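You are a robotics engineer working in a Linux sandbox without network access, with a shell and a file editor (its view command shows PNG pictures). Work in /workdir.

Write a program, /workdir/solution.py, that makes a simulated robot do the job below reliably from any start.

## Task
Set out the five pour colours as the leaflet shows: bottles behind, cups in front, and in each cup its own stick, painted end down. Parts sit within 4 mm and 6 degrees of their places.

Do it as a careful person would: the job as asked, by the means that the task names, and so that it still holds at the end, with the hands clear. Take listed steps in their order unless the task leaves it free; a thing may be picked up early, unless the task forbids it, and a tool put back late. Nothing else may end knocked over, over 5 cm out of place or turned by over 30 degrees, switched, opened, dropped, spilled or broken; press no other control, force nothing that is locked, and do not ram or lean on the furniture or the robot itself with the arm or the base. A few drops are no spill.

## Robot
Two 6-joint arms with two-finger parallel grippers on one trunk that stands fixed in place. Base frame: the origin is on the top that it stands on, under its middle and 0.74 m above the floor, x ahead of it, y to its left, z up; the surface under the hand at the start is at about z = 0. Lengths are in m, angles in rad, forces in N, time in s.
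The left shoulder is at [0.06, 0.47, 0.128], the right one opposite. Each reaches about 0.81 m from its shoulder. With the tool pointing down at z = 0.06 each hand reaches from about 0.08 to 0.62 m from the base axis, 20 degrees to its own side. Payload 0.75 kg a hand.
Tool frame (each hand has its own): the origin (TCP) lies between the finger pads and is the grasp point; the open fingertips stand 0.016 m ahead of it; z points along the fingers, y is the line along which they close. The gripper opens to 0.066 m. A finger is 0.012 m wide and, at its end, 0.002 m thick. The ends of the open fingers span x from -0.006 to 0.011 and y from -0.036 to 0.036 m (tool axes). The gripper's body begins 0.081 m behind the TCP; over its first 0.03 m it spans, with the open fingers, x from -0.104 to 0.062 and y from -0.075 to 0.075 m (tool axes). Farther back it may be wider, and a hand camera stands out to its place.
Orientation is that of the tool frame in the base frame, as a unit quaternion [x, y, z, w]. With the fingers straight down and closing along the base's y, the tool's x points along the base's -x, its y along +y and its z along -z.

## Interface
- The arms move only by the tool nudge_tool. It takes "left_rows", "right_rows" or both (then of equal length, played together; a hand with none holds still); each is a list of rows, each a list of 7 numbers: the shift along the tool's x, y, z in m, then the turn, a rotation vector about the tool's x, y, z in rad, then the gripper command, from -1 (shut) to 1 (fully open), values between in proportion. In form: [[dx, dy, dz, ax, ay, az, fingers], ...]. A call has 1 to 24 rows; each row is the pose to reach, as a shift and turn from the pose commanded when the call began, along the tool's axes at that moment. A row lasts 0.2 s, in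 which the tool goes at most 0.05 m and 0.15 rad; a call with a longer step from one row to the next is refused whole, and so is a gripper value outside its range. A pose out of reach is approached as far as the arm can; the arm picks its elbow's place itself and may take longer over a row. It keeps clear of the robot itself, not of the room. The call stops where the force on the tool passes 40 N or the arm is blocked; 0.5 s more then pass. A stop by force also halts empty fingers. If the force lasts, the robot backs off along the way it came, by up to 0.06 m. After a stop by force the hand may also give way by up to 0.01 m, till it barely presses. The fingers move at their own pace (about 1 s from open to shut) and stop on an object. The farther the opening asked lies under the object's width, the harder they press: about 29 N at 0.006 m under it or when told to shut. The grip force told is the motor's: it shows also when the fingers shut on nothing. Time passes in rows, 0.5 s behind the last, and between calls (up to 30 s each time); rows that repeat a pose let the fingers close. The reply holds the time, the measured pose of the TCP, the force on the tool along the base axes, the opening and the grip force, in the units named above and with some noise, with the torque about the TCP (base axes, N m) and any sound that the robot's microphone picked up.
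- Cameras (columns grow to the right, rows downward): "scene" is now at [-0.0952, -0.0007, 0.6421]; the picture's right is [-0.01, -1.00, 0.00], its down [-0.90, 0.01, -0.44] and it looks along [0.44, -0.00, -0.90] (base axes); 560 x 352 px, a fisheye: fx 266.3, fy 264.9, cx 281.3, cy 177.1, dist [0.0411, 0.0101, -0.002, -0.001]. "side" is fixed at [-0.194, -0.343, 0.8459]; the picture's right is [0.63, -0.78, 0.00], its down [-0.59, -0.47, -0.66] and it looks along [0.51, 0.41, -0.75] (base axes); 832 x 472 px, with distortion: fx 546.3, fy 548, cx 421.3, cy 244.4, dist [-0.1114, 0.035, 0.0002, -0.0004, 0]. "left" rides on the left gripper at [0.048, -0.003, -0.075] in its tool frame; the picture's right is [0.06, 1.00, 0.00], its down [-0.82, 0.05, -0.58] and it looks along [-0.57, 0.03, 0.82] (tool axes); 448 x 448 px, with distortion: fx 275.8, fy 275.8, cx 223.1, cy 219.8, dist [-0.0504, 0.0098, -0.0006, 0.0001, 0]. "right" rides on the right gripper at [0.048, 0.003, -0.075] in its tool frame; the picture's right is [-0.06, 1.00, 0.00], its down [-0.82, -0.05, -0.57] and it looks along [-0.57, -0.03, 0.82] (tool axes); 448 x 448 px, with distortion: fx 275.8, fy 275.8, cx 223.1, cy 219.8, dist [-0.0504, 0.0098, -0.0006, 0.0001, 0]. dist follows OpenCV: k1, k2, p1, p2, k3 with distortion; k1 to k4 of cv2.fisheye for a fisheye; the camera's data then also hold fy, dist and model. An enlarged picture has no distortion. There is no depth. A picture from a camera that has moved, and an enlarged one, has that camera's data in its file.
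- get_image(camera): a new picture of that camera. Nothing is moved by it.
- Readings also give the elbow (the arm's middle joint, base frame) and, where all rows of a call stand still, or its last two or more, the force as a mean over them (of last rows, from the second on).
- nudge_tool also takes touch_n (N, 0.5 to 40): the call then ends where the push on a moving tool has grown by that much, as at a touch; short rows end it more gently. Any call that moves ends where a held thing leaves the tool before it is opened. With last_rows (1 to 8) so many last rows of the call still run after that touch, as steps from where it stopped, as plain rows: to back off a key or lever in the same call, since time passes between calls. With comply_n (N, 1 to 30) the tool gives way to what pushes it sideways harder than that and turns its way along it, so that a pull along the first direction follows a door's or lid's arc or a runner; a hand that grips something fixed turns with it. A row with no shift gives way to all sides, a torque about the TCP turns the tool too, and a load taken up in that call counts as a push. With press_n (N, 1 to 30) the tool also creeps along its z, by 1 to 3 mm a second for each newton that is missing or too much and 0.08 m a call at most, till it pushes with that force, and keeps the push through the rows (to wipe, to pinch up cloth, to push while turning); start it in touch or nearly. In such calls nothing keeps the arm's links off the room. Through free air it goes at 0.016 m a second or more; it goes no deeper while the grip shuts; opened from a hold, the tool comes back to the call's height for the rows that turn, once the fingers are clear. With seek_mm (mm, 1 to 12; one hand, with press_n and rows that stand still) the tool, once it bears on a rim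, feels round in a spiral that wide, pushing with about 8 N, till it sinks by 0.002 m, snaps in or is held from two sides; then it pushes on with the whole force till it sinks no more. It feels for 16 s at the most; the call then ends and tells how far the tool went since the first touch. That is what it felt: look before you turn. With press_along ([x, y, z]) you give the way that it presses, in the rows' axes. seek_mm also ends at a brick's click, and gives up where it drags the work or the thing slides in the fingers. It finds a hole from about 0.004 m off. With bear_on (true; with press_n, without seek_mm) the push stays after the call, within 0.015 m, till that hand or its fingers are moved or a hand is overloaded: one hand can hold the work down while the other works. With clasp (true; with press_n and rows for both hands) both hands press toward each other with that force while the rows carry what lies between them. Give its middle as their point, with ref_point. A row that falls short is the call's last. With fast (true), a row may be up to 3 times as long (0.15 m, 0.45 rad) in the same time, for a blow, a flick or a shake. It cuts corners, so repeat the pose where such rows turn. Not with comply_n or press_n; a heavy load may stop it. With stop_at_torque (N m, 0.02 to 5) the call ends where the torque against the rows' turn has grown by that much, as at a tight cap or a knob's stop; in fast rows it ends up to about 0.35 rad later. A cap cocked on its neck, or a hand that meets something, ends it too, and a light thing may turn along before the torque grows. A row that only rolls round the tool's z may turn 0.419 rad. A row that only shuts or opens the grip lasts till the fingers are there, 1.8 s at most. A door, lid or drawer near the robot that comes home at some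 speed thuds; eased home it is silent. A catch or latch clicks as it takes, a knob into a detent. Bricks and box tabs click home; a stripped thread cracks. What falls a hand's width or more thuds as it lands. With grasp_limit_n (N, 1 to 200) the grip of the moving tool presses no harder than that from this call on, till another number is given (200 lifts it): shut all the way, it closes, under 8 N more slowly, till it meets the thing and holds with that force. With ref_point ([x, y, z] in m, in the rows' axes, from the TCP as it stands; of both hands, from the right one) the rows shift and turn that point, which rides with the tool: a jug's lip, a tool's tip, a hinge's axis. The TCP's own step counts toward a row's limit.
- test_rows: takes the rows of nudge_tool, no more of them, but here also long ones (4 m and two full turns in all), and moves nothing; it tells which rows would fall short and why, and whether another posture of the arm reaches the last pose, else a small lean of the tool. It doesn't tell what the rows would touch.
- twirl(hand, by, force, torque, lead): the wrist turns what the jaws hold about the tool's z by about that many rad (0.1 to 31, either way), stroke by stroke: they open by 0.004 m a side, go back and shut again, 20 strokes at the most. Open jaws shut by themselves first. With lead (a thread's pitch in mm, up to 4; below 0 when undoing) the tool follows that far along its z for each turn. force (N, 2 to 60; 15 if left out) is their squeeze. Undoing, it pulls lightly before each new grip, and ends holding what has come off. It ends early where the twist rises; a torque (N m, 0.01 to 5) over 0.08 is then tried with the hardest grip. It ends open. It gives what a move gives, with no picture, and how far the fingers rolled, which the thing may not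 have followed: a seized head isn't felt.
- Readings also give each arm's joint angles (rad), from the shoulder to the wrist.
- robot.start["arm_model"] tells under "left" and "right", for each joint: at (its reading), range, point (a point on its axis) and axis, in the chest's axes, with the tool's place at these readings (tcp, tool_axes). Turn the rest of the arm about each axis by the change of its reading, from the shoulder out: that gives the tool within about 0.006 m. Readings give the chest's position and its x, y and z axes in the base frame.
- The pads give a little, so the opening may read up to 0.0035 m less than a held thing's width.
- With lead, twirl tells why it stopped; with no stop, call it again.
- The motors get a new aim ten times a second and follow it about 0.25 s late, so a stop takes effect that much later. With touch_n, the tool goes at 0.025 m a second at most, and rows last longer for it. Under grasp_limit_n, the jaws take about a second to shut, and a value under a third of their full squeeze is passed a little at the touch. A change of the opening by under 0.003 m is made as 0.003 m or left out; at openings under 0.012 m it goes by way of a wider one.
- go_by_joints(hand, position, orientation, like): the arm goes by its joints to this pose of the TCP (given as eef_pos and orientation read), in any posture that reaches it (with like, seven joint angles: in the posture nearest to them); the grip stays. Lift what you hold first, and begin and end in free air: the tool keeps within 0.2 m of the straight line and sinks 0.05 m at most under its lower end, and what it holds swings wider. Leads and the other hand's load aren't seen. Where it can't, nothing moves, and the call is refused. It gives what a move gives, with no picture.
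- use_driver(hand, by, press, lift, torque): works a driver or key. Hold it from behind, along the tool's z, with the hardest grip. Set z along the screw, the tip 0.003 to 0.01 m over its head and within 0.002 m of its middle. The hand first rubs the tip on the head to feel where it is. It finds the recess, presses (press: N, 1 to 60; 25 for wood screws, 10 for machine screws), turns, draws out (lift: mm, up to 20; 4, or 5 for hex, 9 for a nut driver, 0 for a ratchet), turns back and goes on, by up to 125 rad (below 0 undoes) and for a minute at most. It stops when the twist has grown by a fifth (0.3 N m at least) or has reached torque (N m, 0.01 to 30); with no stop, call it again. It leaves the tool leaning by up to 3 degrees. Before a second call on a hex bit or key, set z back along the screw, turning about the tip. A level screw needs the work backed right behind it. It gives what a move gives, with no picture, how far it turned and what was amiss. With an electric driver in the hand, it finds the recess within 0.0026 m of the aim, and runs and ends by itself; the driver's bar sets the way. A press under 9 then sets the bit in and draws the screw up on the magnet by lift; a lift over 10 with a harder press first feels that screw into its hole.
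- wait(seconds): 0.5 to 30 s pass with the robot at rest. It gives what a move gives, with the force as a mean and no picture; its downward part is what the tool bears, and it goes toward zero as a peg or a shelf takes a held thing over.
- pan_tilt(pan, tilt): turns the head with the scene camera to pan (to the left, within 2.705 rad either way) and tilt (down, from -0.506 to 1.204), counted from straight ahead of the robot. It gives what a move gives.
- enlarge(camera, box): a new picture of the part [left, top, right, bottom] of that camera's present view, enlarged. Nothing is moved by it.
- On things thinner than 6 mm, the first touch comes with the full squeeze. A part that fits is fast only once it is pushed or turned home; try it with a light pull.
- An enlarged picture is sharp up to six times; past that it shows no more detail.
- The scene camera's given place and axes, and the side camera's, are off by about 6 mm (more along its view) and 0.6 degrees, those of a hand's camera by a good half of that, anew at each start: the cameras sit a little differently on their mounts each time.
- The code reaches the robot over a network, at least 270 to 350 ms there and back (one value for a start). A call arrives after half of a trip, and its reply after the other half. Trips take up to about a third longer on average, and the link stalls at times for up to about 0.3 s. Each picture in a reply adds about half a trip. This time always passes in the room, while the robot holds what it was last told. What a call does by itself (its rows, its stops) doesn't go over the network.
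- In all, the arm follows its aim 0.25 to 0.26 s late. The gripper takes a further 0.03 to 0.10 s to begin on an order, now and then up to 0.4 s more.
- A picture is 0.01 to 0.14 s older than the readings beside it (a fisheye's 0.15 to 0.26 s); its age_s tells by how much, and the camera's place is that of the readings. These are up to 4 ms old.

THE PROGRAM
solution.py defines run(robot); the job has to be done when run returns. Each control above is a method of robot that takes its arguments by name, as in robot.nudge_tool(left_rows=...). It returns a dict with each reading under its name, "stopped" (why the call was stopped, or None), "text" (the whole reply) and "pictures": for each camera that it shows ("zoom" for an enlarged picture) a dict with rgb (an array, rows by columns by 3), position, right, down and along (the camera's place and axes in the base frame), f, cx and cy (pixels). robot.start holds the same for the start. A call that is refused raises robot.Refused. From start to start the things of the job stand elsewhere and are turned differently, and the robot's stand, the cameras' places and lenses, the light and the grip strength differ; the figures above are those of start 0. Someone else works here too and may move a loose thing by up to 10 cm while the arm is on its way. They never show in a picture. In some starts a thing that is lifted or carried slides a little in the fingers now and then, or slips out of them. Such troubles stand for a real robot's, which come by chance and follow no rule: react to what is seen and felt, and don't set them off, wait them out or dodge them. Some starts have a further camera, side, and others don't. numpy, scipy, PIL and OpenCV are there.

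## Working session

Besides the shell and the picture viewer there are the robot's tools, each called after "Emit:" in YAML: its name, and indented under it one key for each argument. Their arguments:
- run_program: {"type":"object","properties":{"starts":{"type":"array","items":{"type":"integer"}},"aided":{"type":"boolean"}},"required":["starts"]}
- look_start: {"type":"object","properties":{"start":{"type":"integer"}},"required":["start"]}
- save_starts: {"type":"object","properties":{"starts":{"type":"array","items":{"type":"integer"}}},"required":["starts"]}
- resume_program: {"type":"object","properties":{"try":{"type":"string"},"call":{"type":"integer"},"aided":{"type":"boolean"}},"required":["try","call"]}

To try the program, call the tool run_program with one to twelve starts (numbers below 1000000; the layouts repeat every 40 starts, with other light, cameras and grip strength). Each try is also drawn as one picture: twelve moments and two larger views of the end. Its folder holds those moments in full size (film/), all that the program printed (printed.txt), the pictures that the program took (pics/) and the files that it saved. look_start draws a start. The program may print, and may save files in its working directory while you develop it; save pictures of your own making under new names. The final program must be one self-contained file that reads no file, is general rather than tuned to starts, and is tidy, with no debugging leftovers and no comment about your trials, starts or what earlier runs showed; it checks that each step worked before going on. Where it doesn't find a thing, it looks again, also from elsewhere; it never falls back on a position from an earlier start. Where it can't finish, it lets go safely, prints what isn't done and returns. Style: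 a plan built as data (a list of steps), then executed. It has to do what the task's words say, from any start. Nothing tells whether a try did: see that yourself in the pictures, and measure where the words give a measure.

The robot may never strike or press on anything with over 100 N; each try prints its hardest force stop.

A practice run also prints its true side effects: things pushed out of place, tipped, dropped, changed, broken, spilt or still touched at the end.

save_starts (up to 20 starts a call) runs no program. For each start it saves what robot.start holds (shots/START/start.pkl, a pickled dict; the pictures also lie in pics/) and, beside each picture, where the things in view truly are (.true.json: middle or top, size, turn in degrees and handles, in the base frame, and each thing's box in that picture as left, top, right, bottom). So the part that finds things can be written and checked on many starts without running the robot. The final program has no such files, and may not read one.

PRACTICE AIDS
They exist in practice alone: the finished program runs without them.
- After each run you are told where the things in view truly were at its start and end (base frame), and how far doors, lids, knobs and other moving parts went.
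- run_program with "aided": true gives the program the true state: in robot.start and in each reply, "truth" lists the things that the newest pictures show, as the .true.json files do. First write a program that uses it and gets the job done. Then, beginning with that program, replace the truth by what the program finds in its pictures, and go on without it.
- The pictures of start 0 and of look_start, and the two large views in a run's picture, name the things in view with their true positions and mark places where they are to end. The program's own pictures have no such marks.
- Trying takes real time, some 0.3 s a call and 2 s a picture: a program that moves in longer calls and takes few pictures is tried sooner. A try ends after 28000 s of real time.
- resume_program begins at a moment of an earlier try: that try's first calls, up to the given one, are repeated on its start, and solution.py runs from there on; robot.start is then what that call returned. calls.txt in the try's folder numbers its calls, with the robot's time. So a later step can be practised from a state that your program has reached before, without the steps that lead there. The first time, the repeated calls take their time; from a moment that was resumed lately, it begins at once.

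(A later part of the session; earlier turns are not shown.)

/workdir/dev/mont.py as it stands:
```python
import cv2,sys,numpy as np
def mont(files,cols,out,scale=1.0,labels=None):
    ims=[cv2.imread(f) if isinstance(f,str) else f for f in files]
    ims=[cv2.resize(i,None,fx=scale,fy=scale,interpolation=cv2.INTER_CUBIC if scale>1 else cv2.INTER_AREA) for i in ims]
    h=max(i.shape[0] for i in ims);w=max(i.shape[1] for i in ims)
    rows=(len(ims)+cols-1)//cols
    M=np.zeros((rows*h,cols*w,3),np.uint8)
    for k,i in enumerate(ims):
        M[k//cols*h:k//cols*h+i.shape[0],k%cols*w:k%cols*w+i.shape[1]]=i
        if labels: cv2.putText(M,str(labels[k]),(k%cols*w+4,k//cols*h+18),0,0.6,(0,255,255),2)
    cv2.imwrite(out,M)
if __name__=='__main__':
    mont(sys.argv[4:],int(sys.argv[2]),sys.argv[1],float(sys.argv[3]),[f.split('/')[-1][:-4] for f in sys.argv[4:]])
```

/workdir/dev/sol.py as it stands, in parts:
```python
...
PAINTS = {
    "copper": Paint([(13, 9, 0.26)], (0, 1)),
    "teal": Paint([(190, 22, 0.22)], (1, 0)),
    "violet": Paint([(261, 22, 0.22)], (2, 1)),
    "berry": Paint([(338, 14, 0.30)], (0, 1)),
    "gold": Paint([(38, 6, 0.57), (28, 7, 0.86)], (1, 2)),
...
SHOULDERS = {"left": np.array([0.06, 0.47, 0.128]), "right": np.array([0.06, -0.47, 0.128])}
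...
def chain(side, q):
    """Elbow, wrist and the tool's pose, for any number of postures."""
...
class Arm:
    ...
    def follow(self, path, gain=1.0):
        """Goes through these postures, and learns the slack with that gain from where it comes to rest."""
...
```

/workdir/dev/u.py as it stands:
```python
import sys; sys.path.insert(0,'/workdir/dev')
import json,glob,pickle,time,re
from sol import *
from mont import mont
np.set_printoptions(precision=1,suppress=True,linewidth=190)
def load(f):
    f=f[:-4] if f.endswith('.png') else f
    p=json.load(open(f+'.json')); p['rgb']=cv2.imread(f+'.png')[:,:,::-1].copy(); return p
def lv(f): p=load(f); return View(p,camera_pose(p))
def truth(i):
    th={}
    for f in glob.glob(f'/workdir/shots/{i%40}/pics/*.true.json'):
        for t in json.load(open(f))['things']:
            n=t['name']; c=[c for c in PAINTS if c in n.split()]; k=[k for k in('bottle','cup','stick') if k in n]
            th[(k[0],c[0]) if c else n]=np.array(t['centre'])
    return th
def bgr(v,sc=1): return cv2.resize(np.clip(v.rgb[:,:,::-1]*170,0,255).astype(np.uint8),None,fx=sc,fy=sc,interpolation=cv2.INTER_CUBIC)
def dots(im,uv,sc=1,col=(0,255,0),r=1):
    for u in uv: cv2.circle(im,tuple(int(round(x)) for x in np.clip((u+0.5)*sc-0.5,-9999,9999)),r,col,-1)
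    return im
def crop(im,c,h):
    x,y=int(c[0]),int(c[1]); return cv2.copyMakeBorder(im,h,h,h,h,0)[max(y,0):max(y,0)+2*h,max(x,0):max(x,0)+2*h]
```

View /workdir/dev/m.png

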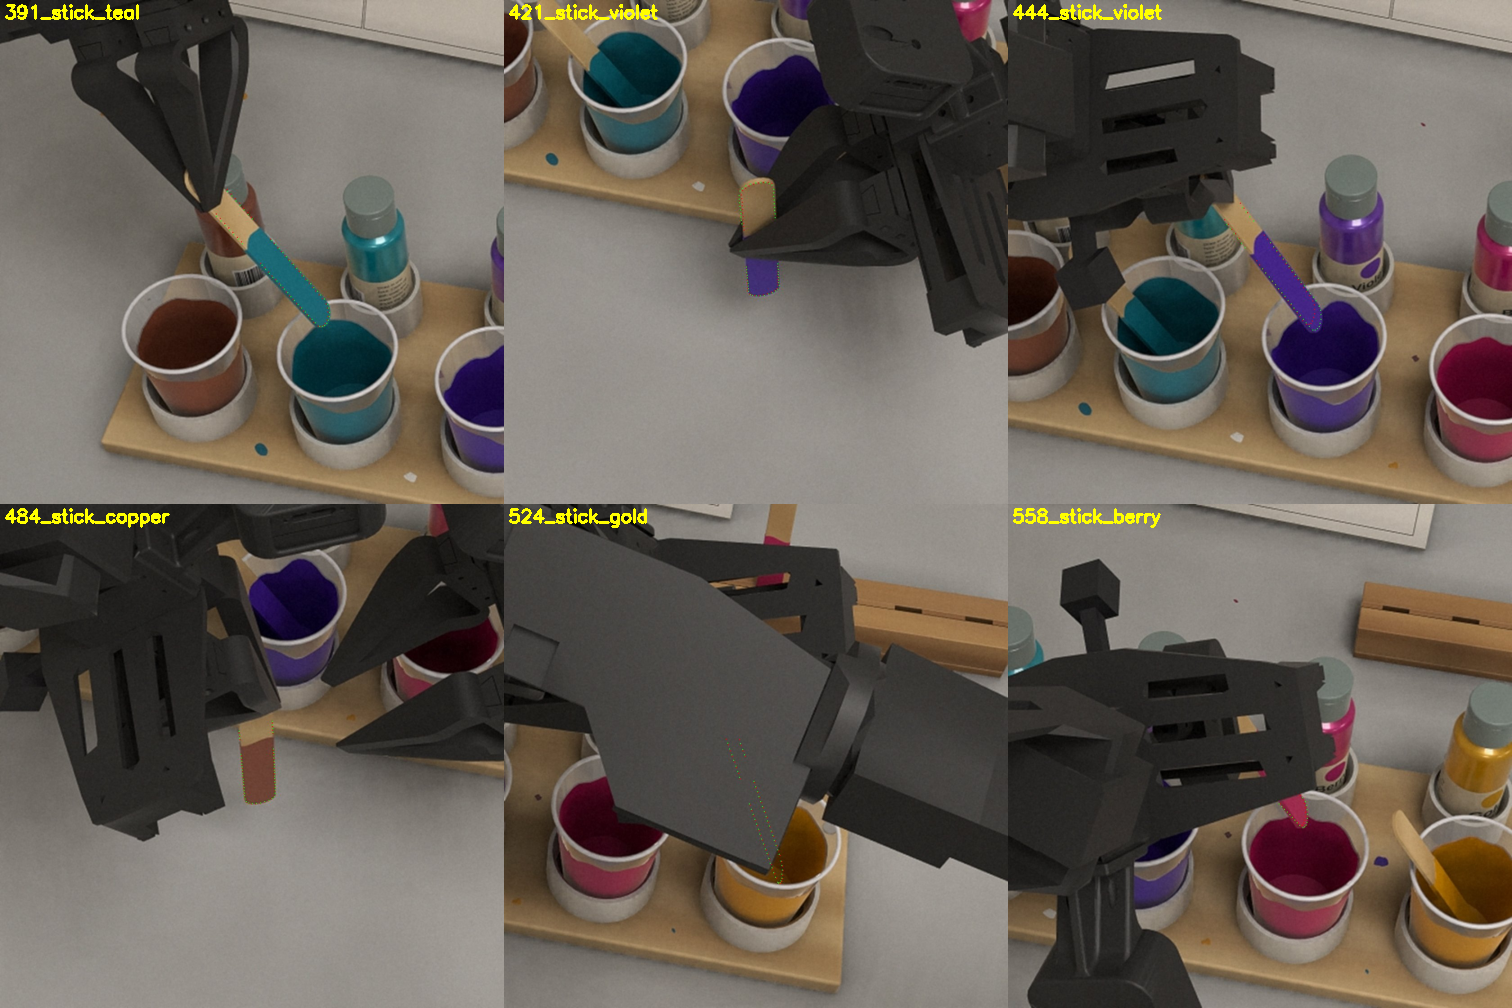

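```bash
cd /workdir/dev; cat > sl.py <<'E'
from u import *
def lever(side,q):
    el,wr,T=chain(side,q); S=SHOULDERS[side]; h=lambda p:np.hypot(*(p-S)[...,:2].T); g=(wr+T[...,:3,3])/2
    return np.stack([0*h(g),.25*h(el)+.25*h(wr)+.5*h(g),.3*(h(wr)-h(el))+.7*(h(g)-h(el)),0*h(g),h(g)-h(wr),0*h(g)],-1)
for d in ['016_start1','016_start8']:
    D=pickle.load(open(f'/workdir/runs/{d}/follow.pkl','rb'))
    for side in('left','right'):
        E=[e for e in D if e['side']==side and e['tag']=='move']
        q=np.array([e['q'] for e in E]); seen=np.array([e['aim']-e['q'] for e in E])*1e3; way=np.sign([e['path'][-1]-e['path'][-3] for e in E]); L=lever(side,q)
        o=[]
        for j in range(6):
            for w in(-1,1):
                m=way[:,j]==w; x=L[m,j]-[0,.3,.3,0,0,0][j]; A=np.c_[np.ones(m.sum()),x]; c=np.linalg.lstsq(A,seen[m,j],rcond=None)[0]
                o.append('%.1f%s(%.1f)'%(c[0],'%+.0f'%c[1] if j in(1,2,4) else '',np.std(seen[m,j]-A@c)))
            o.append('|')
        print(d[-6:],side[0],' '.join(o))
print(L.min(0)*100,L.max(0)*100)
for j in (1,2):
  for w in (-1,1):
    m=np.where(way[:,j]==w)[0]; m=m[np.argsort(L[m,j])]; print(j,w,' '.join('%d:%d'%(L[i,j]*100,round(seen[i,j])) for i in m))
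E
python3 sl.py
```

```text
start1 l -3.4(4.4) 2.7(2.4) | -23.4-84(2.9) -3.5-21(4.9) | -14.3-11(4.4) -3.6-9(7.6) | -3.0(2.5) 1.4(3.0) | -3.1+17(5.3) 1.9-47(3.5) | -3.3(3.4) 1.5(5.0) |
start1 r -2.0(2.6) 1.6(2.9) | -23.2-85(4.0) -2.6-18(3.2) | -15.2+1(6.7) -5.2-2(6.9) | -2.9(2.7) 2.6(3.2) | -1.2-60(4.4) 2.5-42(3.9) | -3.7(4.1) 3.2(3.1) |
start8 l -2.8(2.1) 2.3(2.4) | -24.3-88(2.4) -2.9-16(3.7) | -17.8-13(6.1) -0.5-14(5.1) | -2.9(3.6) 3.8(2.9) | -3.7-48(3.7) 3.2-14(4.6) | -3.6(3.5) 3.0(3.3) |
start8 r -0.7(2.4) 3.2(1.9) | -24.7-84(2.6) -2.5-23(2.1) | -17.1+2(3.6) -2.8-4(3.3) | -3.4(2.3) -0.2(3.7) | -1.5-6(3.3) 3.4-55(3.9) | -0.3(3.3) 3.2(3.2) |
[ 0.  16.9  9.   0.  -0.5  0. ] [ 0.  49.6 35.   0.   7.2  0. ]
1 -1 16:-7 17:-10 17:-14 17:-17 21:-16 21:-19 21:-17 21:-17 27:-25 28:-22 28:-22 30:-25 30:-29 30:-28 30:-31 32:-24 32:-28 32:-29 32:-31 40:-31 40:-35 40:-38 41:-36 46:-35 46:-36 46:-38 46:-39 46:-40 46:-40 46:-40 49:-37 49:-38 49:-37 49:-40
1 1 17:0 17:-1 17:-4 18:2 21:0 21:-2 21:-2 28:1 28:-1 28:0 28:-3 30:-3 30:-2 31:1 32:-2 32:-3 33:-1 40:-3 40:-3 41:-5 46:-6 46:-10 46:-8 46:-9 46:-7 46:-7 46:-7 49:-3 49:-5 49:-10
2 -1 8:-16 10:-18 11:-21 11:-16 12:-18 24:-17 25:-19 25:-21 27:-15 29:-14 29:-14 29:-17 30:-9 30:-14 30:-17 31:-22 31:-14 31:-18 31:-20 31:-16 31:-24 31:-10 31:-18 31:-22 31:-18 33:-15 33:-11 33:-20 33:-24 34:-17 34:-20 35:-16
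2 1 9:-6 11:-1 12:0 24:-5 25:-2 25:-2 29:-3 29:0 29:2 30:-2 30:1 30:-2 30:0 30:-9 30:-4 31:-3 31:3 31:-5 31:1 31:-2 31:-5 31:-2 31:1 31:-4 31:-7 33:-2 33:-11 33:-9 34:-7 34:1 34:-5 34:0
```

```bash
cd /workdir/dev; cd ../runs; for s in 1 7 8 13 4 5; do echo == $s; grep -E "INCUP" 015_start$s/log.txt | cut -c1-135 | awk '{$2="";$3="";$5=""; print}' | head -7; done
```

```text
== 1
467/1023s   teal  [ 4.8 -6. 3.3] err [0.7 0.8 1.1] tilt 22.8/25 -179.0
512/1131s   violet  [ 0.5 -13.1 4.2] err [-0.9 -0.5 -0.4] tilt 27.8/26 0.0
557/1239s   copper  [ 5.6 -6.8 3.6] err [0.5 1.4 2. ] tilt 23.5/27 1.0
591/1319s   gold  [ -0.4 -12. 3.9] err [-0.2 -1.2 -0. ] tilt 27.2/27 -5.0
619/1381s   berry  [13.6 4.5 4.7] err [-14.3 -13.3 0.5] tilt 29.0/27 -177.0
647/1444s   berry  [ 3.1 -15.7 4.1] err [0.6 1.3 2.4] tilt 28.0/31 -177.0
649/1444s   copper  [ 1.6 -13.1 4.7] err [-0.7 -1. 1.4] tilt 27.6/27 1.0
== 7
405/878s   teal  [9. 3.3 4.7] err [-17.4 -21.3 -0.1] tilt 29.8/27 3.0
429/931s   teal  [ 9.6 -0.3 4.7] err [-20.9 -19.4 2. ] tilt 29.7/31 -2.0
456/991s   teal  [10. 2.6 4.7] err [-19.8 -16.3 1.9] tilt 30.0/31 0.0
482/1048s   teal  [8.1 3.6 4.7] err [-19.6 -14.6 1. ] tilt 29.7/31 4.0
509/1107s   teal  [10.4 -4.7 4.7] err [-20. -22.1 1.1] tilt 29.5/31 -1.0
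537/1168s   teal  [ 3. -18.7 4.6] err [ 2.4 2.6 -0.4] tilt 32.2/31 -11.0
580/1274s   violet  [ -1.2 -15.3 4.1] err [-0.7 -2. -0.9] tilt 29.3/27 -2.0
== 8
466/1026s   teal  [ -1.1 -11.9 4. ] err [-1. -1.1 -0.4] tilt 26.8/26 4.0
512/1141s   violet  [ 1.1 -19.1 4.6] err [-2.1 -3.2 -0.8] tilt 31.0/28 -3.0
557/1251s   copper  [ -1.3 -10.8 4. ] err [-1.2 -1.1 0.1] tilt 25.8/25 -175.0
585/1315s   gold  [ 0.3 -12.9 4.2] err [-0.9 -1.3 -1.5] tilt 26.8/26 -176.0
617/1392s   berry  [ 0.2 -14.1 4.3] err [-2.1 -1.3 -0.1] tilt 27.4/26 2.0
619/1392s   copper  [ -1.6 -11.3 4. ] err [-1.3 -1.3 -0.1] tilt 26.1/25 -175.0
620/1392s   teal  [ -0.8 -11.6 4. ] err [-0.9 -1. -0.4] tilt 26.7/26 4.0
== 13
366/814s   teal  [ 3.4 -8.8 3.4] err [1.1 0.7 1. ] tilt 25.0/27 -176.0
410/920s   violet  [ 3.8 -10.7 3.8] err [-0.8 -1. 1.6] tilt 25.1/27 2.0
453/1027s   copper  [ 0.8 -11.1 4.5] err [-0.8 -0.9 0.2] tilt 26.3/26 2.0
483/1096s   gold  [ -1. -14.2 4.5] err [-1.8 -1.4 0.4] tilt 28.4/28 -179.0
514/1172s   berry  [ 3.8 -10.4 3.8] err [-1. -1.5 -0.1] tilt 25.0/26 3.0
516/1172s   copper  [ 5. -5.7 3.3] err [0.7 1.4 0.4] tilt 23.1/26 2.0
517/1172s   teal  [ -1.3 -13.4 4.2] err [-0.8 -1.2 0.5] tilt 27.8/27 -176.0
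== 4
463/1009s   teal  [ 5.8 -7.2 3.3] err [ 1.7 2. -0.3] tilt 23.7/26 -178.0
505/1108s   violet  [ -0.3 -14.8 4.4] err [-2.2 -1.3 1.1] tilt 28.3/27 2.0
535/1177s   copper  [ 1.7 -9.6 4. ] err [-0.1 -0.4 0.6] tilt 24.8/26 -179.0
568/1252s   gold  [ 0. -15.9 4.5] err [-2.3 -2.1 -1.3] tilt 28.4/26 0.0
597/1317s   berry  [ 3.9 -9.5 3.5] err [0.9 0.2 1.2] tilt 25.3/27 -177.0
599/1317s   copper  [ 1.7 -9.7 4. ] err [-0.1 -0.4 0.6] tilt 24.9/26 -179.0
600/1317s   teal  [ 5.3 -7.7 3.3] err [ 1.6 1.9 -0.4] tilt 24.0/26 -178.0
== 5
464/964s   teal  [ 8. -10.6 4. ] err [0.7 2.8 3.4] tilt 25.5/31 7.0
488/1012s   teal  [9.2 4.8 4.4] err [-14.6 -20.5 0.6] tilt 26.2/25 -1.0
513/1067s   teal  [ 7.9 -9.2 4.1] err [1.5 4. 3.8] tilt 24.7/31 3.0
559/1173s   violet  [ 5.1 -7.3 3.5] err [0.9 1.3 0.7] tilt 24.0/26 3.0
591/1243s   copper  [ -0.3 -12.1 4. ] err [-1.2 -0.9 -0.2] tilt 26.7/26 -176.0
622/1314s   gold  [ -2. -16.9 4.5] err [-2.9 -2.2 -0.4] tilt 28.9/27 5.0
665/1398s   berry  [ -1.7 -15.8 4.1] err [-1.3 -1.9 -0.6] tilt 29.6/27 179.0
```

```bash
cd /workdir/runs; grep -n -m1 "STEP.*stick.*teal" 015_start7/log.txt; awk '/STEP.*stick.*teal/{f=1} f{print; n++} n>44{exit}' 015_start7/log.txt | grep -v "tray_outline\|learn" | cut -c1-140
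```

```text
457:373/803s STEP Step(kind='stick', colour='teal', column=1) real 611
373/803s STEP Step(kind='stick', colour='teal', column=1) real 611
375/810s    travel left [249.  516.5 282.2] miss [ 1.   0.5 -2.2 -1.2  6.3  1.2]
377/810s    fit stick_teal 52 0.95 moved [  2.4   2.2  -0.8  40.9 -21.8   9.2] err [-1.1  0.6 -0.8] tilt 2.7/3
377/810s  PICK left the teal stick tilt -45 cost 3.0 [456.7 -61.3   5.2] err [-1.1  0.6 -0.8] tilt 2.7/3
380/822s    travel left [452.4 -25.7 142.7] miss [  1.1   0.3   4.5 -11.    2.2  -5.1]
382/826s       settle l [ 0.2 -0.7  3.6 -9.1 -6.5 -0.3] F [-4.9  5.7 -1.3] w 25.7
384/830s       enter l [ 0.3  0.8 -2.   3.7  0.1  8. ] F [-8.   8.6 -0.8] w 25.7
385/832s    fingers left 1.0 25.5 [ 2.2 -2.6  2. ]
386/835s       glide l [  1.2   1.1   9.2  -7.4 -10.9   4.1] F [-4.   3.1 -3.9] w 1.0
387/836s       glide l [ 0.2  1.3  7.3 -6.1 -6.9  2.4] F [ 6.3 -5.4 -0.7] w 1.0
388/836s    fit stick_teal 54 1.00 moved [ 0.4  0.4  1.5  8.8 -1.3  1.4] err [-0.4  0.2 -0.7] tilt 3.4/3
388/836s    fit stick_teal 54 1.00 moved [ 0.3  1.1  0.9 18.7 -1.   1.4] err [-0.4  0.2 -0.7] tilt 3.4/3
388/836s    hold True [ 0.3 -0.4 -0.3  1.7 -8.8 -0. ]
388/836s  PLACE left the teal stick [260. 120.  16.]
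391/850s    travel left [253.3 179.9 203.8] miss [ 2.2 -2.  -6.2 28.4 -1.1 -1. ]
393/850s    fit stick_teal 45 0.98 moved [-0.2 -0.2 -0.3 -0.4  4.  -1.6] err [-0.3 -0.3  0.4] tilt 27.2/27
393/850s    fit stick_teal 45 0.98 moved [ 0.2 -0.1 -0.  -0.3 -5.   3.1] err [-0.3 -0.2  0.4] tilt 27.2/27
393/850s    hold True [-0.4  0.5 -0.4 -0.8 -4.3 -1.4]
395/855s       settle l [-0.3 -0.6 -0.3  0.4  4.8  0.3] F [-0.4 -0.1  3.2] w 1.0
397/855s    fit stick_teal 43 0.96 moved [-0.9 -0.5 -0.2 -2.3 13.9 -9.1] err [ 0.  -0.2 -0.4] tilt 25.6/26
397/855s    fit stick_teal 43 0.96 moved [-0.9 -0.5 -0.2 -2.3 13.9 -9.1] err [ 0.  -0.2 -0.4] tilt 25.6/26
397/855s    hold True [ 0.2  0.2  0.6 -3.   3.6  0.1]
398/860s       enter l [-0.2  0.  -0.2  0.7  1.2 -0.9] F [-0.3 -0.4  2.7] w 1.0
399/862s       glide l [ 0.2 -0.2  0.2  2.7  0.8  2.1] F [ 0.3 -0.6  3.7] w 1.0
400/864s    fingers left 30.0 0.3 [0.  2.7 0.2]
401/866s       glide l [ 1.1  0.   1.9 -0.8 -8.8  3. ] F [ 0.9 -2.7 -2.9] w 30.0
404/878s    travel left [249.5 516.4 279.3] miss [ 0.5  0.6  0.7  4.7 -6.9 -0.9]
405/878s    fit stick_teal 41 0.84 moved [  0.4  -2.   -0.  -19.3  25.8  58.5] err [-0.6 -0.6  0.7] tilt 26.6/27
405/878s    fit stick_teal 41 0.84 moved [ -0.1   0.8   0.   -1.  -18.  -69.5] err [1.6 1.9 1.6] tilt 23.5/27
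405/878s    fit stick_teal 29 0.59 moved [  2.5   0.8   0.   10.   26.8 112.4] err [5.3 6.2 0.5] tilt 28.7/27
405/878s    fit stick_teal 29 0.58 moved [  -0.6    1.8    0.1   32.4  -41.9 -192.7] err [-5.2 -6.3  2.2] tilt 21.2/27
405/878s    fit stick_teal 13 0.27 moved [  2.1  -1.2  -0.  -22.1  20.   56.6] err [ 6.1  5.1 -0.5] tilt 30.6/27
405/878s    fit stick_teal 18 0.37 moved [ -0.9   0.   -0.  -13.5  34.7  69. ] err [-10.1   1.9   0.8] tilt 27.3/27
405/878s    fit stick_teal 20 0.41 moved [ 0.3 -0.4  0.  -4.4  3.7 10.6] err [7.4 1.7 0.2] tilt 29.3/27
405/878s    fit stick_teal 18 0.37 moved [ -0.7   0.2  -0.  -16.7  24.5  63. ] err [-12.4  -2.5   1.1] tilt 26.3/27
405/878s    fit stick_teal 17 0.35 moved [-1.4  0.4  0.   3.1 11.6 -6.6] err [ 6.6 -2.8  0.8] tilt 27.0/27
405/878s    fit stick_teal 19 0.39 moved [-1.8  1.3 -0.  -3.5 22.1 18.6] err [-13.2  -9.6   2.2] tilt 21.1/27
405/878s    fit stick_teal 15 0.31 moved [-0.2  0.1  0.1  1.5 -4.7 -0.8] err [ 4.6 -9.5  1.8] tilt 22.9/27
405/878s    fit stick_teal 16 0.33 moved [  0.6   1.9   0.  -31.5   4.1 -21.7] err [-11.6  -5.3   1.7] tilt 22.5/27
405/878s    fit stick_teal 20 0.41 moved [ 0.1 -1.6 -0.1  1.4 -8.6 52.1] err [  3.9 -10.6   1.9] tilt 21.6/27
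405/878s    fit stick_teal 8 0.16 moved [  1.8  -3.2   0.   51.8 -27.3  50.5] err [-17.1 -23.9  -0.4] tilt 30.4/27
```

```bash
cd /workdir/dev; cat > tr.py <<'E'
# truth history: tr.py run kind [colour]
from u import *
R=pickle.load(open(f'/workdir/runs/{sys.argv[1]}/rec.pkl','rb')); kind=sys.argv[2]
for c in sys.argv[3:] or PAINTS:
    last=None; o=[]
    for e in R:
        t=e['truth'].get((kind,c))
        if not t: continue
        s=(tuple(int(round(x*1e3)) for x in t['centre']),t['tilt'],int(t['yaw']))
        if kind=='stick' and len(sys.argv)==3 and not(t['centre'][0]<.29 and t['centre'][2]<.07 and t['tilt']>15): continue
        if s!=last: o.append('%d:%s t%d y%d'%(t['call'],list(s[0]),s[1],s[2]))
        last=s
    print(c,' | '.join(o))
E
for s in 4 5 13 1; do echo == $s; python3 tr.py 015_start$s stick | cut -c1-330; done; grep -E "STEP|PICK|PLACE|TROUBLE" ../runs/015_start4/log.txt | awk '{split($1,a,"/"); if(a[1]>=560)print}' | cut -c1-110 | grep -v "STEP.*\(bottle\|cup\)" | head -24
```

```text
== 4
copper 535:[259, 325, 68] t26 y-179
teal 463:[260, 244, 68] t26 y-178
violet 505:[261, 163, 67] t27 y2 | 754:[261, 160, 65] t31 y-1
berry 597:[260, 85, 67] t27 y-177 | 630:[261, 81, 65] t31 y173
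gold 568:[262, 3, 68] t26 y0
== 5
copper 591:[261, 325, 68] t26 y-176
teal 464:[259, 241, 65] t31 y7 | 488:[261, 246, 68] t25 y-1 | 513:[260, 241, 65] t31 y3
violet 559:[259, 164, 68] t26 y3
berry 665:[261, 83, 67] t27 y179 | 731:[259, 82, 65] t31 y-175
gold 622:[260, 3, 67] t27 y5
== 13
copper 453:[261, 275, 68] t26 y2
teal 366:[258, 193, 67] t27 y-176
violet 410:[260, 113, 67] t27 y2 | 547:[259, 111, 66] t31 y6
berry 514:[260, 35, 68] t26 y3
gold 483:[260, -46, 67] t28 y-179
== 1
copper 557:[260, 323, 67] t27 y1
teal 467:[260, 245, 68] t25 y-179
violet 512:[261, 165, 68] t26 y0
berry 619:[260, 86, 67] t27 y-177 | 647:[259, 81, 65] t31 y-177
gold 591:[262, 6, 67] t27 y-5
568/1252s STEP Step(kind='stick', colour='berry', column=3) real 944
570/1252s  PICK left the berry stick tilt -15 cost 2.3 [453.7  -2.2   5.7] err [-2.7  0.1 -0.3] tilt 2.8/3
581/1281s  PLACE left the berry stick [261.6  58.5  16. ]
603/1317s STEP Step(kind='stick', colour='teal', column=1) real 997
603/1317s STEP Step(kind='stick', colour='violet', column=2) real 997
603/1317s STEP Step(kind='stick', colour='copper', column=0) real 997
603/1317s STEP Step(kind='stick', colour='gold', column=4) real 997
603/1317s STEP Step(kind='stick', colour='berry', column=3) real 997
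604/1317s  PICK left the berry stick tilt 15 cost 2.3 [273.2  71.3  17.8] err [-16.  -16.4   0.7] tilt 29.0/27
614/1347s  PLACE left the berry stick [261.6  58.5  16. ]
636/1383s STEP Step(kind='stick', colour='teal', column=1) real 1036
637/1383s  PICK left the teal stick tilt -0 cost 1.8 [271.7 231.2  15.9] err [-11.3 -16.1   1. ] tilt 21.3/26
646/1412s TROUBLE the teal stick is not seen in the hand
669/1439s TROUBLE the teal stick is not where it was
688/1458s TROUBLE no hand can get at the teal stick
695/1466s TROUBLE no hand can get at the teal stick
702/1475s TROUBLE no hand can get at the teal stick
709/1483s TROUBLE the teal stick is not where it was
714/1491s STEP Step(kind='stick', colour='violet', column=2) real 1101
727/1501s  PICK left the violet stick tilt -0 cost 1.3 [268.  158.8  18.3] err [-21.8 -14.9   0.3] tilt 30.6/2
738/1528s  PLACE left the violet stick [260.9 137.4  16. ]
754/1562s STEP Step(kind='stick', colour='copper', column=0) real 1150
754/1562s STEP Step(kind='stick', colour='gold', column=4) real 1150
754/1562s STEP Step(kind='stick', colour='berry', column=3) real 1150
```

```bash
cd /workdir/dev; wc -l src/*.py *.py; cat build.py; cat src/10_base.py src/20_view.py
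```

```text
   173 src/10_base.py
   246 src/20_view.py
   189 src/30_shapes.py
    80 src/40_kinematics.py
   189 src/50_arm.py
   256 src/60_finding.py
   165 src/70_planning.py
   363 src/80_job.py
    13 a1.py
    17 a2.py
    51 a3.py
    17 a4.py
    20 a5.py
    25 a6.py
    10 b1.py
    33 b2.py
    21 b3.py
    17 b4.py
    14 b5.py
    89 ba.py
    37 base0.py
     8 build.py
    20 c1.py
   122 dbg.py
    21 exp1.py
    23 exp2.py
     6 fol.py
    22 hold.py
    26 hs.py
    15 k0.py
    13 mont.py
    44 off.py
     3 only.py
    42 shape.py
    20 sl.py
  1675 sol.py
    11 stats.py
    25 t1.py
    13 tr.py
    22 u.py
    37 v0.py
  4193 total
import glob,sys,os
D='/workdir/dev/'
def source(upto='99'):
    return '\n\n'.join(open(f).read().rstrip('\n')+'\n' for f in sorted(glob.glob(D+'src/*.py')) if os.path.basename(f)[:2]<=upto)
if __name__=='__main__':
    s=source(); open(D+'sol.py','w').write(s)
    if len(sys.argv)>1 and sys.argv[1]=='final': open('/workdir/solution.py','w').write(s)
    elif len(sys.argv)>1: open('/workdir/solution.py','w').write(s+'\n\n'+''.join(open(D+a+'.py').read()+'\n' for a in sys.argv[1:]))
"""Sets out the five pour colours on the tray as the leaflet shows: bottles, then cups, then sticks.

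The head camera finds the tray, the leaflet and the things. The tray's rings then serve as a
calibration target for both arms, and every grasp and set-down is aimed by the hand's own camera.
What one arm cannot bring to its place is passed to the other: bottles and cups by way of the
table, sticks from hand to hand.
"""
import functools
import itertools
from collections import namedtuple

import cv2
import numpy as np
from scipy.optimize import least_squares, linear_sum_assignment
from scipy.spatial.distance import cdist
from scipy.spatial.transform import Rotation

# A paint's tints as hue (degrees), its tolerance and least saturation; the two channels whose contrast shows it.
Paint = namedtuple("Paint", "tints channels")
PAINTS = {
    "copper": Paint([(13, 9, 0.26)], (0, 1)),
    "teal": Paint([(190, 22, 0.22)], (1, 0)),
    "violet": Paint([(261, 22, 0.22)], (2, 1)),
    "berry": Paint([(338, 14, 0.30)], (0, 1)),
    "gold": Paint([(38, 6, 0.57), (28, 7, 0.86)], (1, 2)),
}

# The tray: x to the back, y to the left, origin on the table under its middle.
PITCH, BOARD_TOP, BOARD_HALF = 0.08, 0.012, (0.067, 0.205)
Ring = namedtuple("Ring", "x inner outer top")
RINGS = {"bottle": Ring(0.036, 0.0185, 0.0218, 0.040), "cup": Ring(-0.036, 0.0251, 0.0285, 0.034)}

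# The things: origin at the foot, z along the axis; a stick's x is the normal of its face.
BOTTLE_R, BOTTLE_H, BOTTLE_HEEL, SHOULDER = 0.0155, 0.1037, 0.002, 0.0793
LABEL_FROM, LABEL_TO, CAP_R, CAP_FROM = 0.009, 0.0504, 0.01265, 0.0842
CUP_FOOT_R, CUP_TOP_R, CUP_RIM_R, CUP_BEAD, CUP_H, CUP_PAINT = 0.020, 0.028, 0.0295, 0.0011, 0.0693, 0.052
STICK_L, STICK_W, STICK_T, STICK_PAINT = 0.114, 0.014, 0.002, 0.062
PAINT_LEVELS = {"bottle": (0.008, 0.065), "cup": (0.028,), "stick": (0.03, 0.045)}
STICK_FOOT, STICK_LEAN = (0, -0.0115, 0.004), np.radians(25.5)
RACK_TOP, RACK_FLOOR, RACK_HALF = 0.030, 0.006, (0.022, 0.105)

# The gripper, in tool axes: the middle of a pad, and the corners that the hand's camera sees of an open finger.
FULL_OPEN, PAD_X = 0.066, 0.003
FINGER_CORNERS = [(0.0083, 0.033, 0.017), (-0.0018, 0.033, 0.017), (0.0109, 0.045, -0.001), (-0.0137, 0.036, -0.019)]
FINGER_SLICES = [0.017, 0.007, -0.005, -0.019, -0.037, -0.058, -0.08]
GRIPPER_BOXES = [((-0.023, -0.077, -0.105), (0.023, 0.077, -0.077)), ((-0.042, -0.026, -0.14), (0.029, 0.026, -0.083)),
                 ((-0.113, -0.026, -0.14), (-0.04, 0.026, -0.087)), ((0.022, -0.015, -0.093), (0.064, 0.015, -0.067))]

# The leaflet: origin in the middle of its foot edge. Its pictures show the five places from left to right,
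# between the given spots (to the left, up the card).
CARD_HALF, CARD_LENGTH, CARD_LEAN = 0.21, 0.302, np.radians(29.5)
CARD_PLAN = ((-0.0742, 0.047), (-0.1962, 0.0885))
CARD_ROWS = [((-0.0885, 0.059), (-0.1835, 0.059)), ((-0.0885, 0.213), (-0.176, 0.2005)),
             ((0.0395, 0.221), (-0.0475, 0.208)), ((0.044, 0.076), (-0.042, 0.063))]

X, Y, Z = np.eye(3)


class Trouble(Exception):
    """A step did not work out; the message says what was seen or felt."""


# ---------------------------------------------------------------- geometry

def turn(vector):
    return cv2.Rodrigues(np.asarray(vector, float))[0]


def turn_of(R):
    return Rotation.from_matrix(R).as_rotvec()


def about(axis, angles):
    """Rotations about one axis by any number of angles."""
    K, angles = np.cross(np.eye(3), axis), np.asarray(angles, float)[..., None, None]
    return np.eye(3) + np.sin(angles) * K + (1 - np.cos(angles)) * (K @ K)


def pose(position=(0, 0, 0), R=np.eye(3)):
    T = np.zeros(np.broadcast_shapes(np.shape(position)[:-1], R.shape[:-2]) + (4, 4))
    T[..., :3, :3], T[..., :3, 3], T[..., 3, 3] = R, position, 1
    return T


def inv(T):
    return np.linalg.inv(T)


def apply(T, points):
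    """One pose applied to any array of points, or many poses to a list of points."""
    moved = np.asarray(points, float) @ np.swapaxes(T[..., :3, :3], -1, -2)
    return moved + (T[:3, 3] if T.ndim == 2 else T[..., None, :3, 3])


def shifted(T, shift):
    return pose(T[..., :3, 3] + shift, T[..., :3, :3])


def twist(six):
    return pose(six[:3], turn(six[3:]))


def offset(A, B):
    """The shift and the turn, in base axes, that lead from pose A to pose B."""
    return np.concatenate([B[..., :3, 3] - A[..., :3, 3], turn_of((B @ inv(A))[..., :3, :3])], -1)


def between(A, B, share):
    d = offset(A, B) * share
    return pose(A[:3, 3] + d[:3], turn(d[3:]) @ A[:3, :3])


def norm(v):
    return np.linalg.norm(v, axis=-1)


def unit(v):
    return v / (norm(v)[..., None] + 1e-12)


def wrap(angle):
    return (angle + np.pi) % (2 * np.pi) - np.pi


def swing(a, b):
    """The least rotation that takes direction a to direction b."""
    axis = np.cross(a, b)
    return turn(unit(axis) * np.arctan2(norm(axis), np.dot(a, b)))


def lean_of(T):
    return np.arccos(np.clip(T[..., 2, 2], -1, 1))


def grid(*axes):
    return np.stack(np.meshgrid(*axes, indexing="ij"), -1).reshape(-1, len(axes))


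def steps(half, step):
    n = int(np.ceil(half / step - 1e-9))
    return np.arange(-n, n + 1) * step


def circle(z, radius, n=24):
    a = np.arange(n) * 2 * np.pi / n
    return np.stack([radius * np.cos(a), radius * np.sin(a), np.full(n, z)], 1)


Solid = namedtuple("Solid", "T half radius")


def box(T, centre, half):
    return Solid(T @ pose(centre), np.array(half), 0.0)


def cylinder(T, low, high, radius):
    return Solid(T @ pose([0, 0, (low + high) / 2]), np.array([0, 0, (high - low) / 2]), radius)


def distance(points, solids):
    """Signed distance of points to the nearest solid, for distances up to 0.1 m."""
    flat = points.reshape(-1, 3).astype(np.float32)
    nearest = np.full(len(flat), 0.1, np.float32)
    low, high = flat.min(0), flat.max(0)
    for T, half, radius in solids:
        if norm(np.clip(T[:3, 3], low, high) - T[:3, 3]) > norm(half) + radius + 0.1:
            continue
        T, half = T.astype(np.float32), half.astype(np.float32)
        x, y, z = np.abs(T[:3, :3].T @ (flat - T[:3, 3]).T) - half[:, None]
        across = np.hypot(np.maximum(x, 0), np.maximum(y, 0)) + np.minimum(np.maximum(x, y), 0) - radius
        outside = np.hypot(np.maximum(across, 0), np.maximum(z, 0))
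        nearest = np.minimum(nearest, outside + np.minimum(np.maximum(across, z), 0))
    return nearest.reshape(points.shape[:-1])
# ---------------------------------------------------------------- pictures

def sample(image, uv):
    flat = uv.reshape(-1, 2).astype(np.float32)
    padded = np.concatenate([flat, np.zeros((1024 - len(flat) % 1024, 2), np.float32)]).reshape(-1, 1024, 2)
    values = cv2.remap(image, padded, None, cv2.INTER_LINEAR, borderMode=cv2.BORDER_REPLICATE)
    return values.reshape((-1,) + image.shape[2:])[:len(flat)].reshape(uv.shape[:-1] + image.shape[2:])


def ramp(value, middle, width):
    return np.clip(0.5 + (value - middle) / width, 0, 1)


def camera_pose(picture):
    u, _, vt = np.linalg.svd(np.array([picture["right"], picture["down"], picture["along"]], float).T)
    return pose(picture["position"], u @ vt)


class View:
    """A picture with its lens and pose, white-balanced so that the table is grey 1."""

    def __init__(self, picture, T, white=None):
        self.T = T
        self.f = np.array([picture["f"], picture.get("fy", picture["f"])], float)
        self.c = np.array([picture["cx"], picture["cy"]], float)
        self.lens, self.k = picture.get("model"), picture.get("dist")
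        raw = np.asarray(picture["rgb"], np.float32)
        self.size = np.array(raw.shape[1::-1])
        self.white = self.table_colour(raw, white)
        self.rgb = raw / self.white
        self.maps = {}

    @property
    def eye(self):
        return self.T[:3, 3]

    def table_colour(self, raw, otherwise):
        uv = grid(np.arange(4, self.size[0], 8), np.arange(4, self.size[1], 8))
        ray = self.ray(uv)
        spot = self.eye - ray * self.eye[2] / np.minimum(ray[:, 2:], -1e-3)
        colours = raw[uv[:, 1], uv[:, 0]]
        grey = (colours.max(1) > 90) & (colours.min(1) > 0.76 * colours.max(1))
        table = grey & (abs(spot[:, 0] - 0.3) < 0.27) & (abs(spot[:, 1]) < 0.6)
        if table.sum() > 200:
            return np.median(colours[table], 0)
        if otherwise is not None:
            return otherwise
        return np.median(colours[grey] if grey.any() else colours + 1, 0)

    def bend(self, xy):
        r2, k = (xy ** 2).sum(-1, keepdims=True), self.k
        if self.lens == "fisheye":
            r = np.sqrt(r2) + 1e-12
            t = np.arctan(r)
            return xy / r * t * (1 + k[0] * t ** 2 + k[1] * t ** 4 + k[2] * t ** 6 + k[3] * t ** 8)
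        if self.lens is None:
            return xy
        r2, x, y = np.minimum(r2, 3), xy[..., :1], xy[..., 1:]
        skew = [2 * k[2] * x * y + k[3] * (r2 + 2 * x * x), k[2] * (r2 + 2 * y * y) + 2 * k[3] * x * y]
        return xy * (1 + k[0] * r2 + k[1] * r2 ** 2 + k[4] * r2 ** 3) + np.concatenate(skew, -1)

    def px(self, points):
        local = (np.asarray(points, float) - self.eye) @ self.T[:3, :3]
        return self.bend(local[..., :2] / np.maximum(local[..., 2:], 2e-3)) * self.f + self.c

    def ray(self, uv):
        bent = (np.asarray(uv, float) - self.c) / self.f
        xy = bent
        for _ in range(12 if self.lens else 0):
            xy = xy + bent - self.bend(xy)
        return np.concatenate([xy, np.ones_like(xy[..., :1])], -1) @ self.T[:3, :3].T

    def on_level(self, uv, z):
        ray = self.ray(uv)
        return self.eye + ray * (z - self.eye[2]) / np.minimum(ray[..., 2:], -1e-3)

    def holds(self, uv, margin=3):
        return ((uv >= margin) & (uv <= self.size - 1 - margin)).all(-1)

    def scale(self, point):
        """Pixels to the metre at that point."""
        return self.f[0] / max((point - self.eye) @ self.T[:3, 2], 0.03)

    def map(self, name):
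        if name not in self.maps:
            self.maps[name] = self.make_map(name)
        return self.maps[name]

    def make_map(self, name):
        if name == "soft":
            return cv2.GaussianBlur(self.rgb, (0, 0), 0.7)
        soft = self.map("soft")
        if name == "hsv":
            return cv2.cvtColor(soft, cv2.COLOR_RGB2HSV)
        if name == "light":
            return np.log((soft.min(2) + soft.mean(2)) / 2 + 0.13)
        if name == "any":
            return np.log(soft + 0.13) * 0.6
        if name == "dim":
            return -self.map("light")
        if name == "shade":
            return -np.minimum(soft.max(2), 0.7)
        if name == "warm":
            return (soft[..., 0] - soft[..., 2]) / (soft[..., 0] + soft[..., 2] + 0.1)
        if name == "robot":
            dark = (soft.max(2) < 0.42) & (np.ptp(soft, axis=2) < 0.06)
            dark = cv2.morphologyEx(dark.astype(np.float32), cv2.MORPH_OPEN, np.ones((3, 3)))
            return cv2.dilate(cv2.morphologyEx(dark, cv2.MORPH_CLOSE, np.ones((7, 7))), np.ones((5, 5)))
        high, low = PAINTS[name].channels
        return (soft[..., high] - soft[..., low]) / (soft[..., high] + soft[..., low] + 0.1)

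    def tint(self, hue, tolerance, least):
        h, s, v = self.map("hsv").transpose(2, 0, 1)
        near = 1 - ramp(abs((h - hue + 180) % 360 - 180), tolerance, 4)
        return near * ramp(s, least, 0.1) * ramp(s * v, 0.07, 0.04)

    def paint(self, colour):
        """How surely each pixel shows that paint."""
        if ("paint", colour) not in self.maps:
            self.maps["paint", colour] = np.max([self.tint(*tint) for tint in PAINTS[colour].tints], 0)
        return self.maps["paint", colour]

    def ridges(self, width):
        """Bright bands up to that many pixels wide."""
        size = int(2 * width + 5) | 1
        kernel = cv2.getStructuringElement(cv2.MORPH_ELLIPSE, (size, size))
        return np.minimum(cv2.morphologyEx(self.map("light"), cv2.MORPH_TOPHAT, kernel), 0.3) * (1 - self.map("robot"))


# ---------------------------------------------------------------- fitting outlines to edges

# Points of an outline, its direction there, and the way across it in which the named map falls.
Edge = namedtuple("Edge", "points along across map")


class Fit(namedtuple("Fit", "T information matched visible")):
    @property
    def share(self):
        return self.matched / max(self.visible, 1)


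def hoop(z, radius, name, across, eye=None, side=0, n=48):
    """A circle round the axis; across is (outward, upward); side keeps the near (1) or far (-1) part."""
    points = circle(z, radius, n)
    outward = circle(0, 1, n)
    keep = np.ones(n, bool) if not side else side * (outward @ eye - radius) > 0
    return Edge(points[keep], np.cross(Z, outward)[keep], (across[0] * outward + across[1] * Z)[keep], name)


def bead(z, radius, thickness, eye):
    """Both borders of a round-edged rim as seen from the eye."""
    middle = hoop(z, radius, "any", (1, 0))
    across = unit(np.cross(middle.along, eye - middle.points))
    return [middle._replace(points=middle.points + side * thickness * across, across=side * across) for side in (-1, 1)]


def line(start, end, across, name, n=10):
    points = np.linspace(start, end, n)
    return Edge(points, np.tile(unit(points[-1] - points[0]), (n, 1)), np.tile(across, (n, 1)), name)


def thickened(edge, thickness, eye):
    """The edge of a plate that is thick along x, moved to the face on which it bounds the plate as seen from the eye."""
    behind = np.sign(((eye - edge.points) * edge.across).sum(1) * eye[0])
    return edge._replace(points=edge.points - np.outer(behind, X) * thickness / 2)


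def flanks(low, high, name, eye, n=10):
    """The two lines that bound a cone from (z, radius) low to high, as seen from the eye."""
    slope = (high[1] - low[1]) / (high[0] - low[0])
    cosine = (low[1] + slope * (eye[2] - low[0])) / max(norm(eye[:2]), 1e-6)
    if abs(cosine) > 0.9:
        return []
    outward = [turn(Z * (np.arctan2(eye[1], eye[0]) + side * np.arccos(cosine))) @ X for side in (-1, 1)]
    return [line(o * low[1] + Z * low[0], o * high[1] + Z * high[0], o, name, n) for o in outward]


def unblocked(points, eye, solids):
    if not solids or not len(points):
        return np.ones(len(points), bool)
    way = eye - points
    along = np.minimum(np.geomspace(0.004, 0.2, 26), 0.8 * norm(way)[:, None])
    return distance(points[:, None] + along[..., None] * unit(way)[:, None], solids).min(1) > 0


def project_outline(view, outline, T, solids):
    """The outline's visible points: model points, pixels, image normals and the names of their maps."""
    edges = outline(apply(inv(T), view.eye))
    points, along, across = (np.concatenate([edge[i] for edge in edges]) for i in range(3))
    names = np.concatenate([[edge.map] * len(edge.points) for edge in edges])
    uv = view.px(apply(T, points))
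    normal = unit(view.px(apply(T, points + 1e-4 * along)) - uv)[:, ::-1] * [1, -1]
    normal *= np.sign(((view.px(apply(T, points + 1e-4 * across)) - uv) * normal).sum(1, keepdims=True))
    seen = view.holds(uv, 4) & ((sample(view.map("robot"), uv) < 0.2) | np.isin(names, ["any", "dim", "shade"]))
    seen[seen] = unblocked(apply(T, points[seen]), view.eye, solids)
    return points[seen], uv[seen], normal[seen], names[seen]


def fall(view, names, uv, normal, span=0.6):
    """How fast each point's map falls along its normal; uv may hold several places for each point."""
    rate = np.zeros(uv.shape[:-1])
    for name in set(names):
        own = names == name
        step = normal[own, None] * span
        change = sample(view.map(name), uv[own] - step) - sample(view.map(name), uv[own] + step)
        rate[own] = norm(change) if name == "any" else change
    return rate * view.holds(uv)


def snap(view, outline, guesses, solids=(), span=0.6):
    """The guess at which the outline best lies on edges; the middle one is taken to show what is in sight."""
    points, _, normal, names = project_outline(view, outline, guesses[len(guesses) // 2], solids)
    if len(points) < 8:
        return guesses[len(guesses) // 2]
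    uv = view.px(apply(guesses, points)).swapaxes(0, 1)
    return guesses[np.clip(fall(view, names, uv, normal, span), -0.03 * span, 0.1 * span).sum(0).argmax()]


def fit_outline(view, outline, T, frame, spread, solids=(), reaches=(3, 2, 1.5)):
    """Moves the outline onto the picture's edges; spread is the prior's, as shift and turn about frame."""
    start, six, prior = T, np.zeros(6), np.diag(1 / np.square(spread))
    for reach in reaches:
        points, uv, normal, names = project_outline(view, outline, T, solids)
        if len(points) < 8:
            return Fit(T, prior, 0, len(points))
        across = steps(reach + 0.25, 0.25)
        places = uv[:, None] + across[:, None] * normal[:, None]
        beside = normal[:, None, ::-1] * [1, -1]
        rate = sum(fall(view, names, places + side * beside, normal) for side in (-1, 0, 1)) / 3
        peak = rate[:, 1:-1].argmax(1) + 1
        before, top, after = (rate[np.arange(len(peak)), peak + i] for i in (-1, 0, 1))
        found = uv + normal * (across[peak] + (before - after) / (8 * (before - 2 * top + after) - 1e-9))[:, None]
        strength = np.clip(top / 0.05, 0, 1) ** 2 * (top > 0.012) * (top >= before) * (top >= after)
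        found[strength == 0] = uv[strength == 0]

        def miss(motion):
            return ((view.px(apply(frame @ twist(motion) @ inv(frame) @ start, points)) - found) * normal).sum(1)

        for _ in range(4):
            misses = miss(six)
            J = np.stack([(miss(six + d) - misses) / 1e-6 for d in np.eye(6) * 1e-6], 1)
            weight = strength / (1 + (3 * misses / reach) ** 2) * min(1, 40 / (strength.sum() + 1e-6)) / 0.3 ** 2
            information = J.T @ (weight[:, None] * J) + prior
            six = six - np.linalg.solve(information, J.T @ (weight * misses) + prior @ six)
        T = frame @ twist(six) @ inv(frame) @ start
    return Fit(T, information, int(((abs(miss(six)) < 0.9) & (strength > 0)).sum()), len(points))
```

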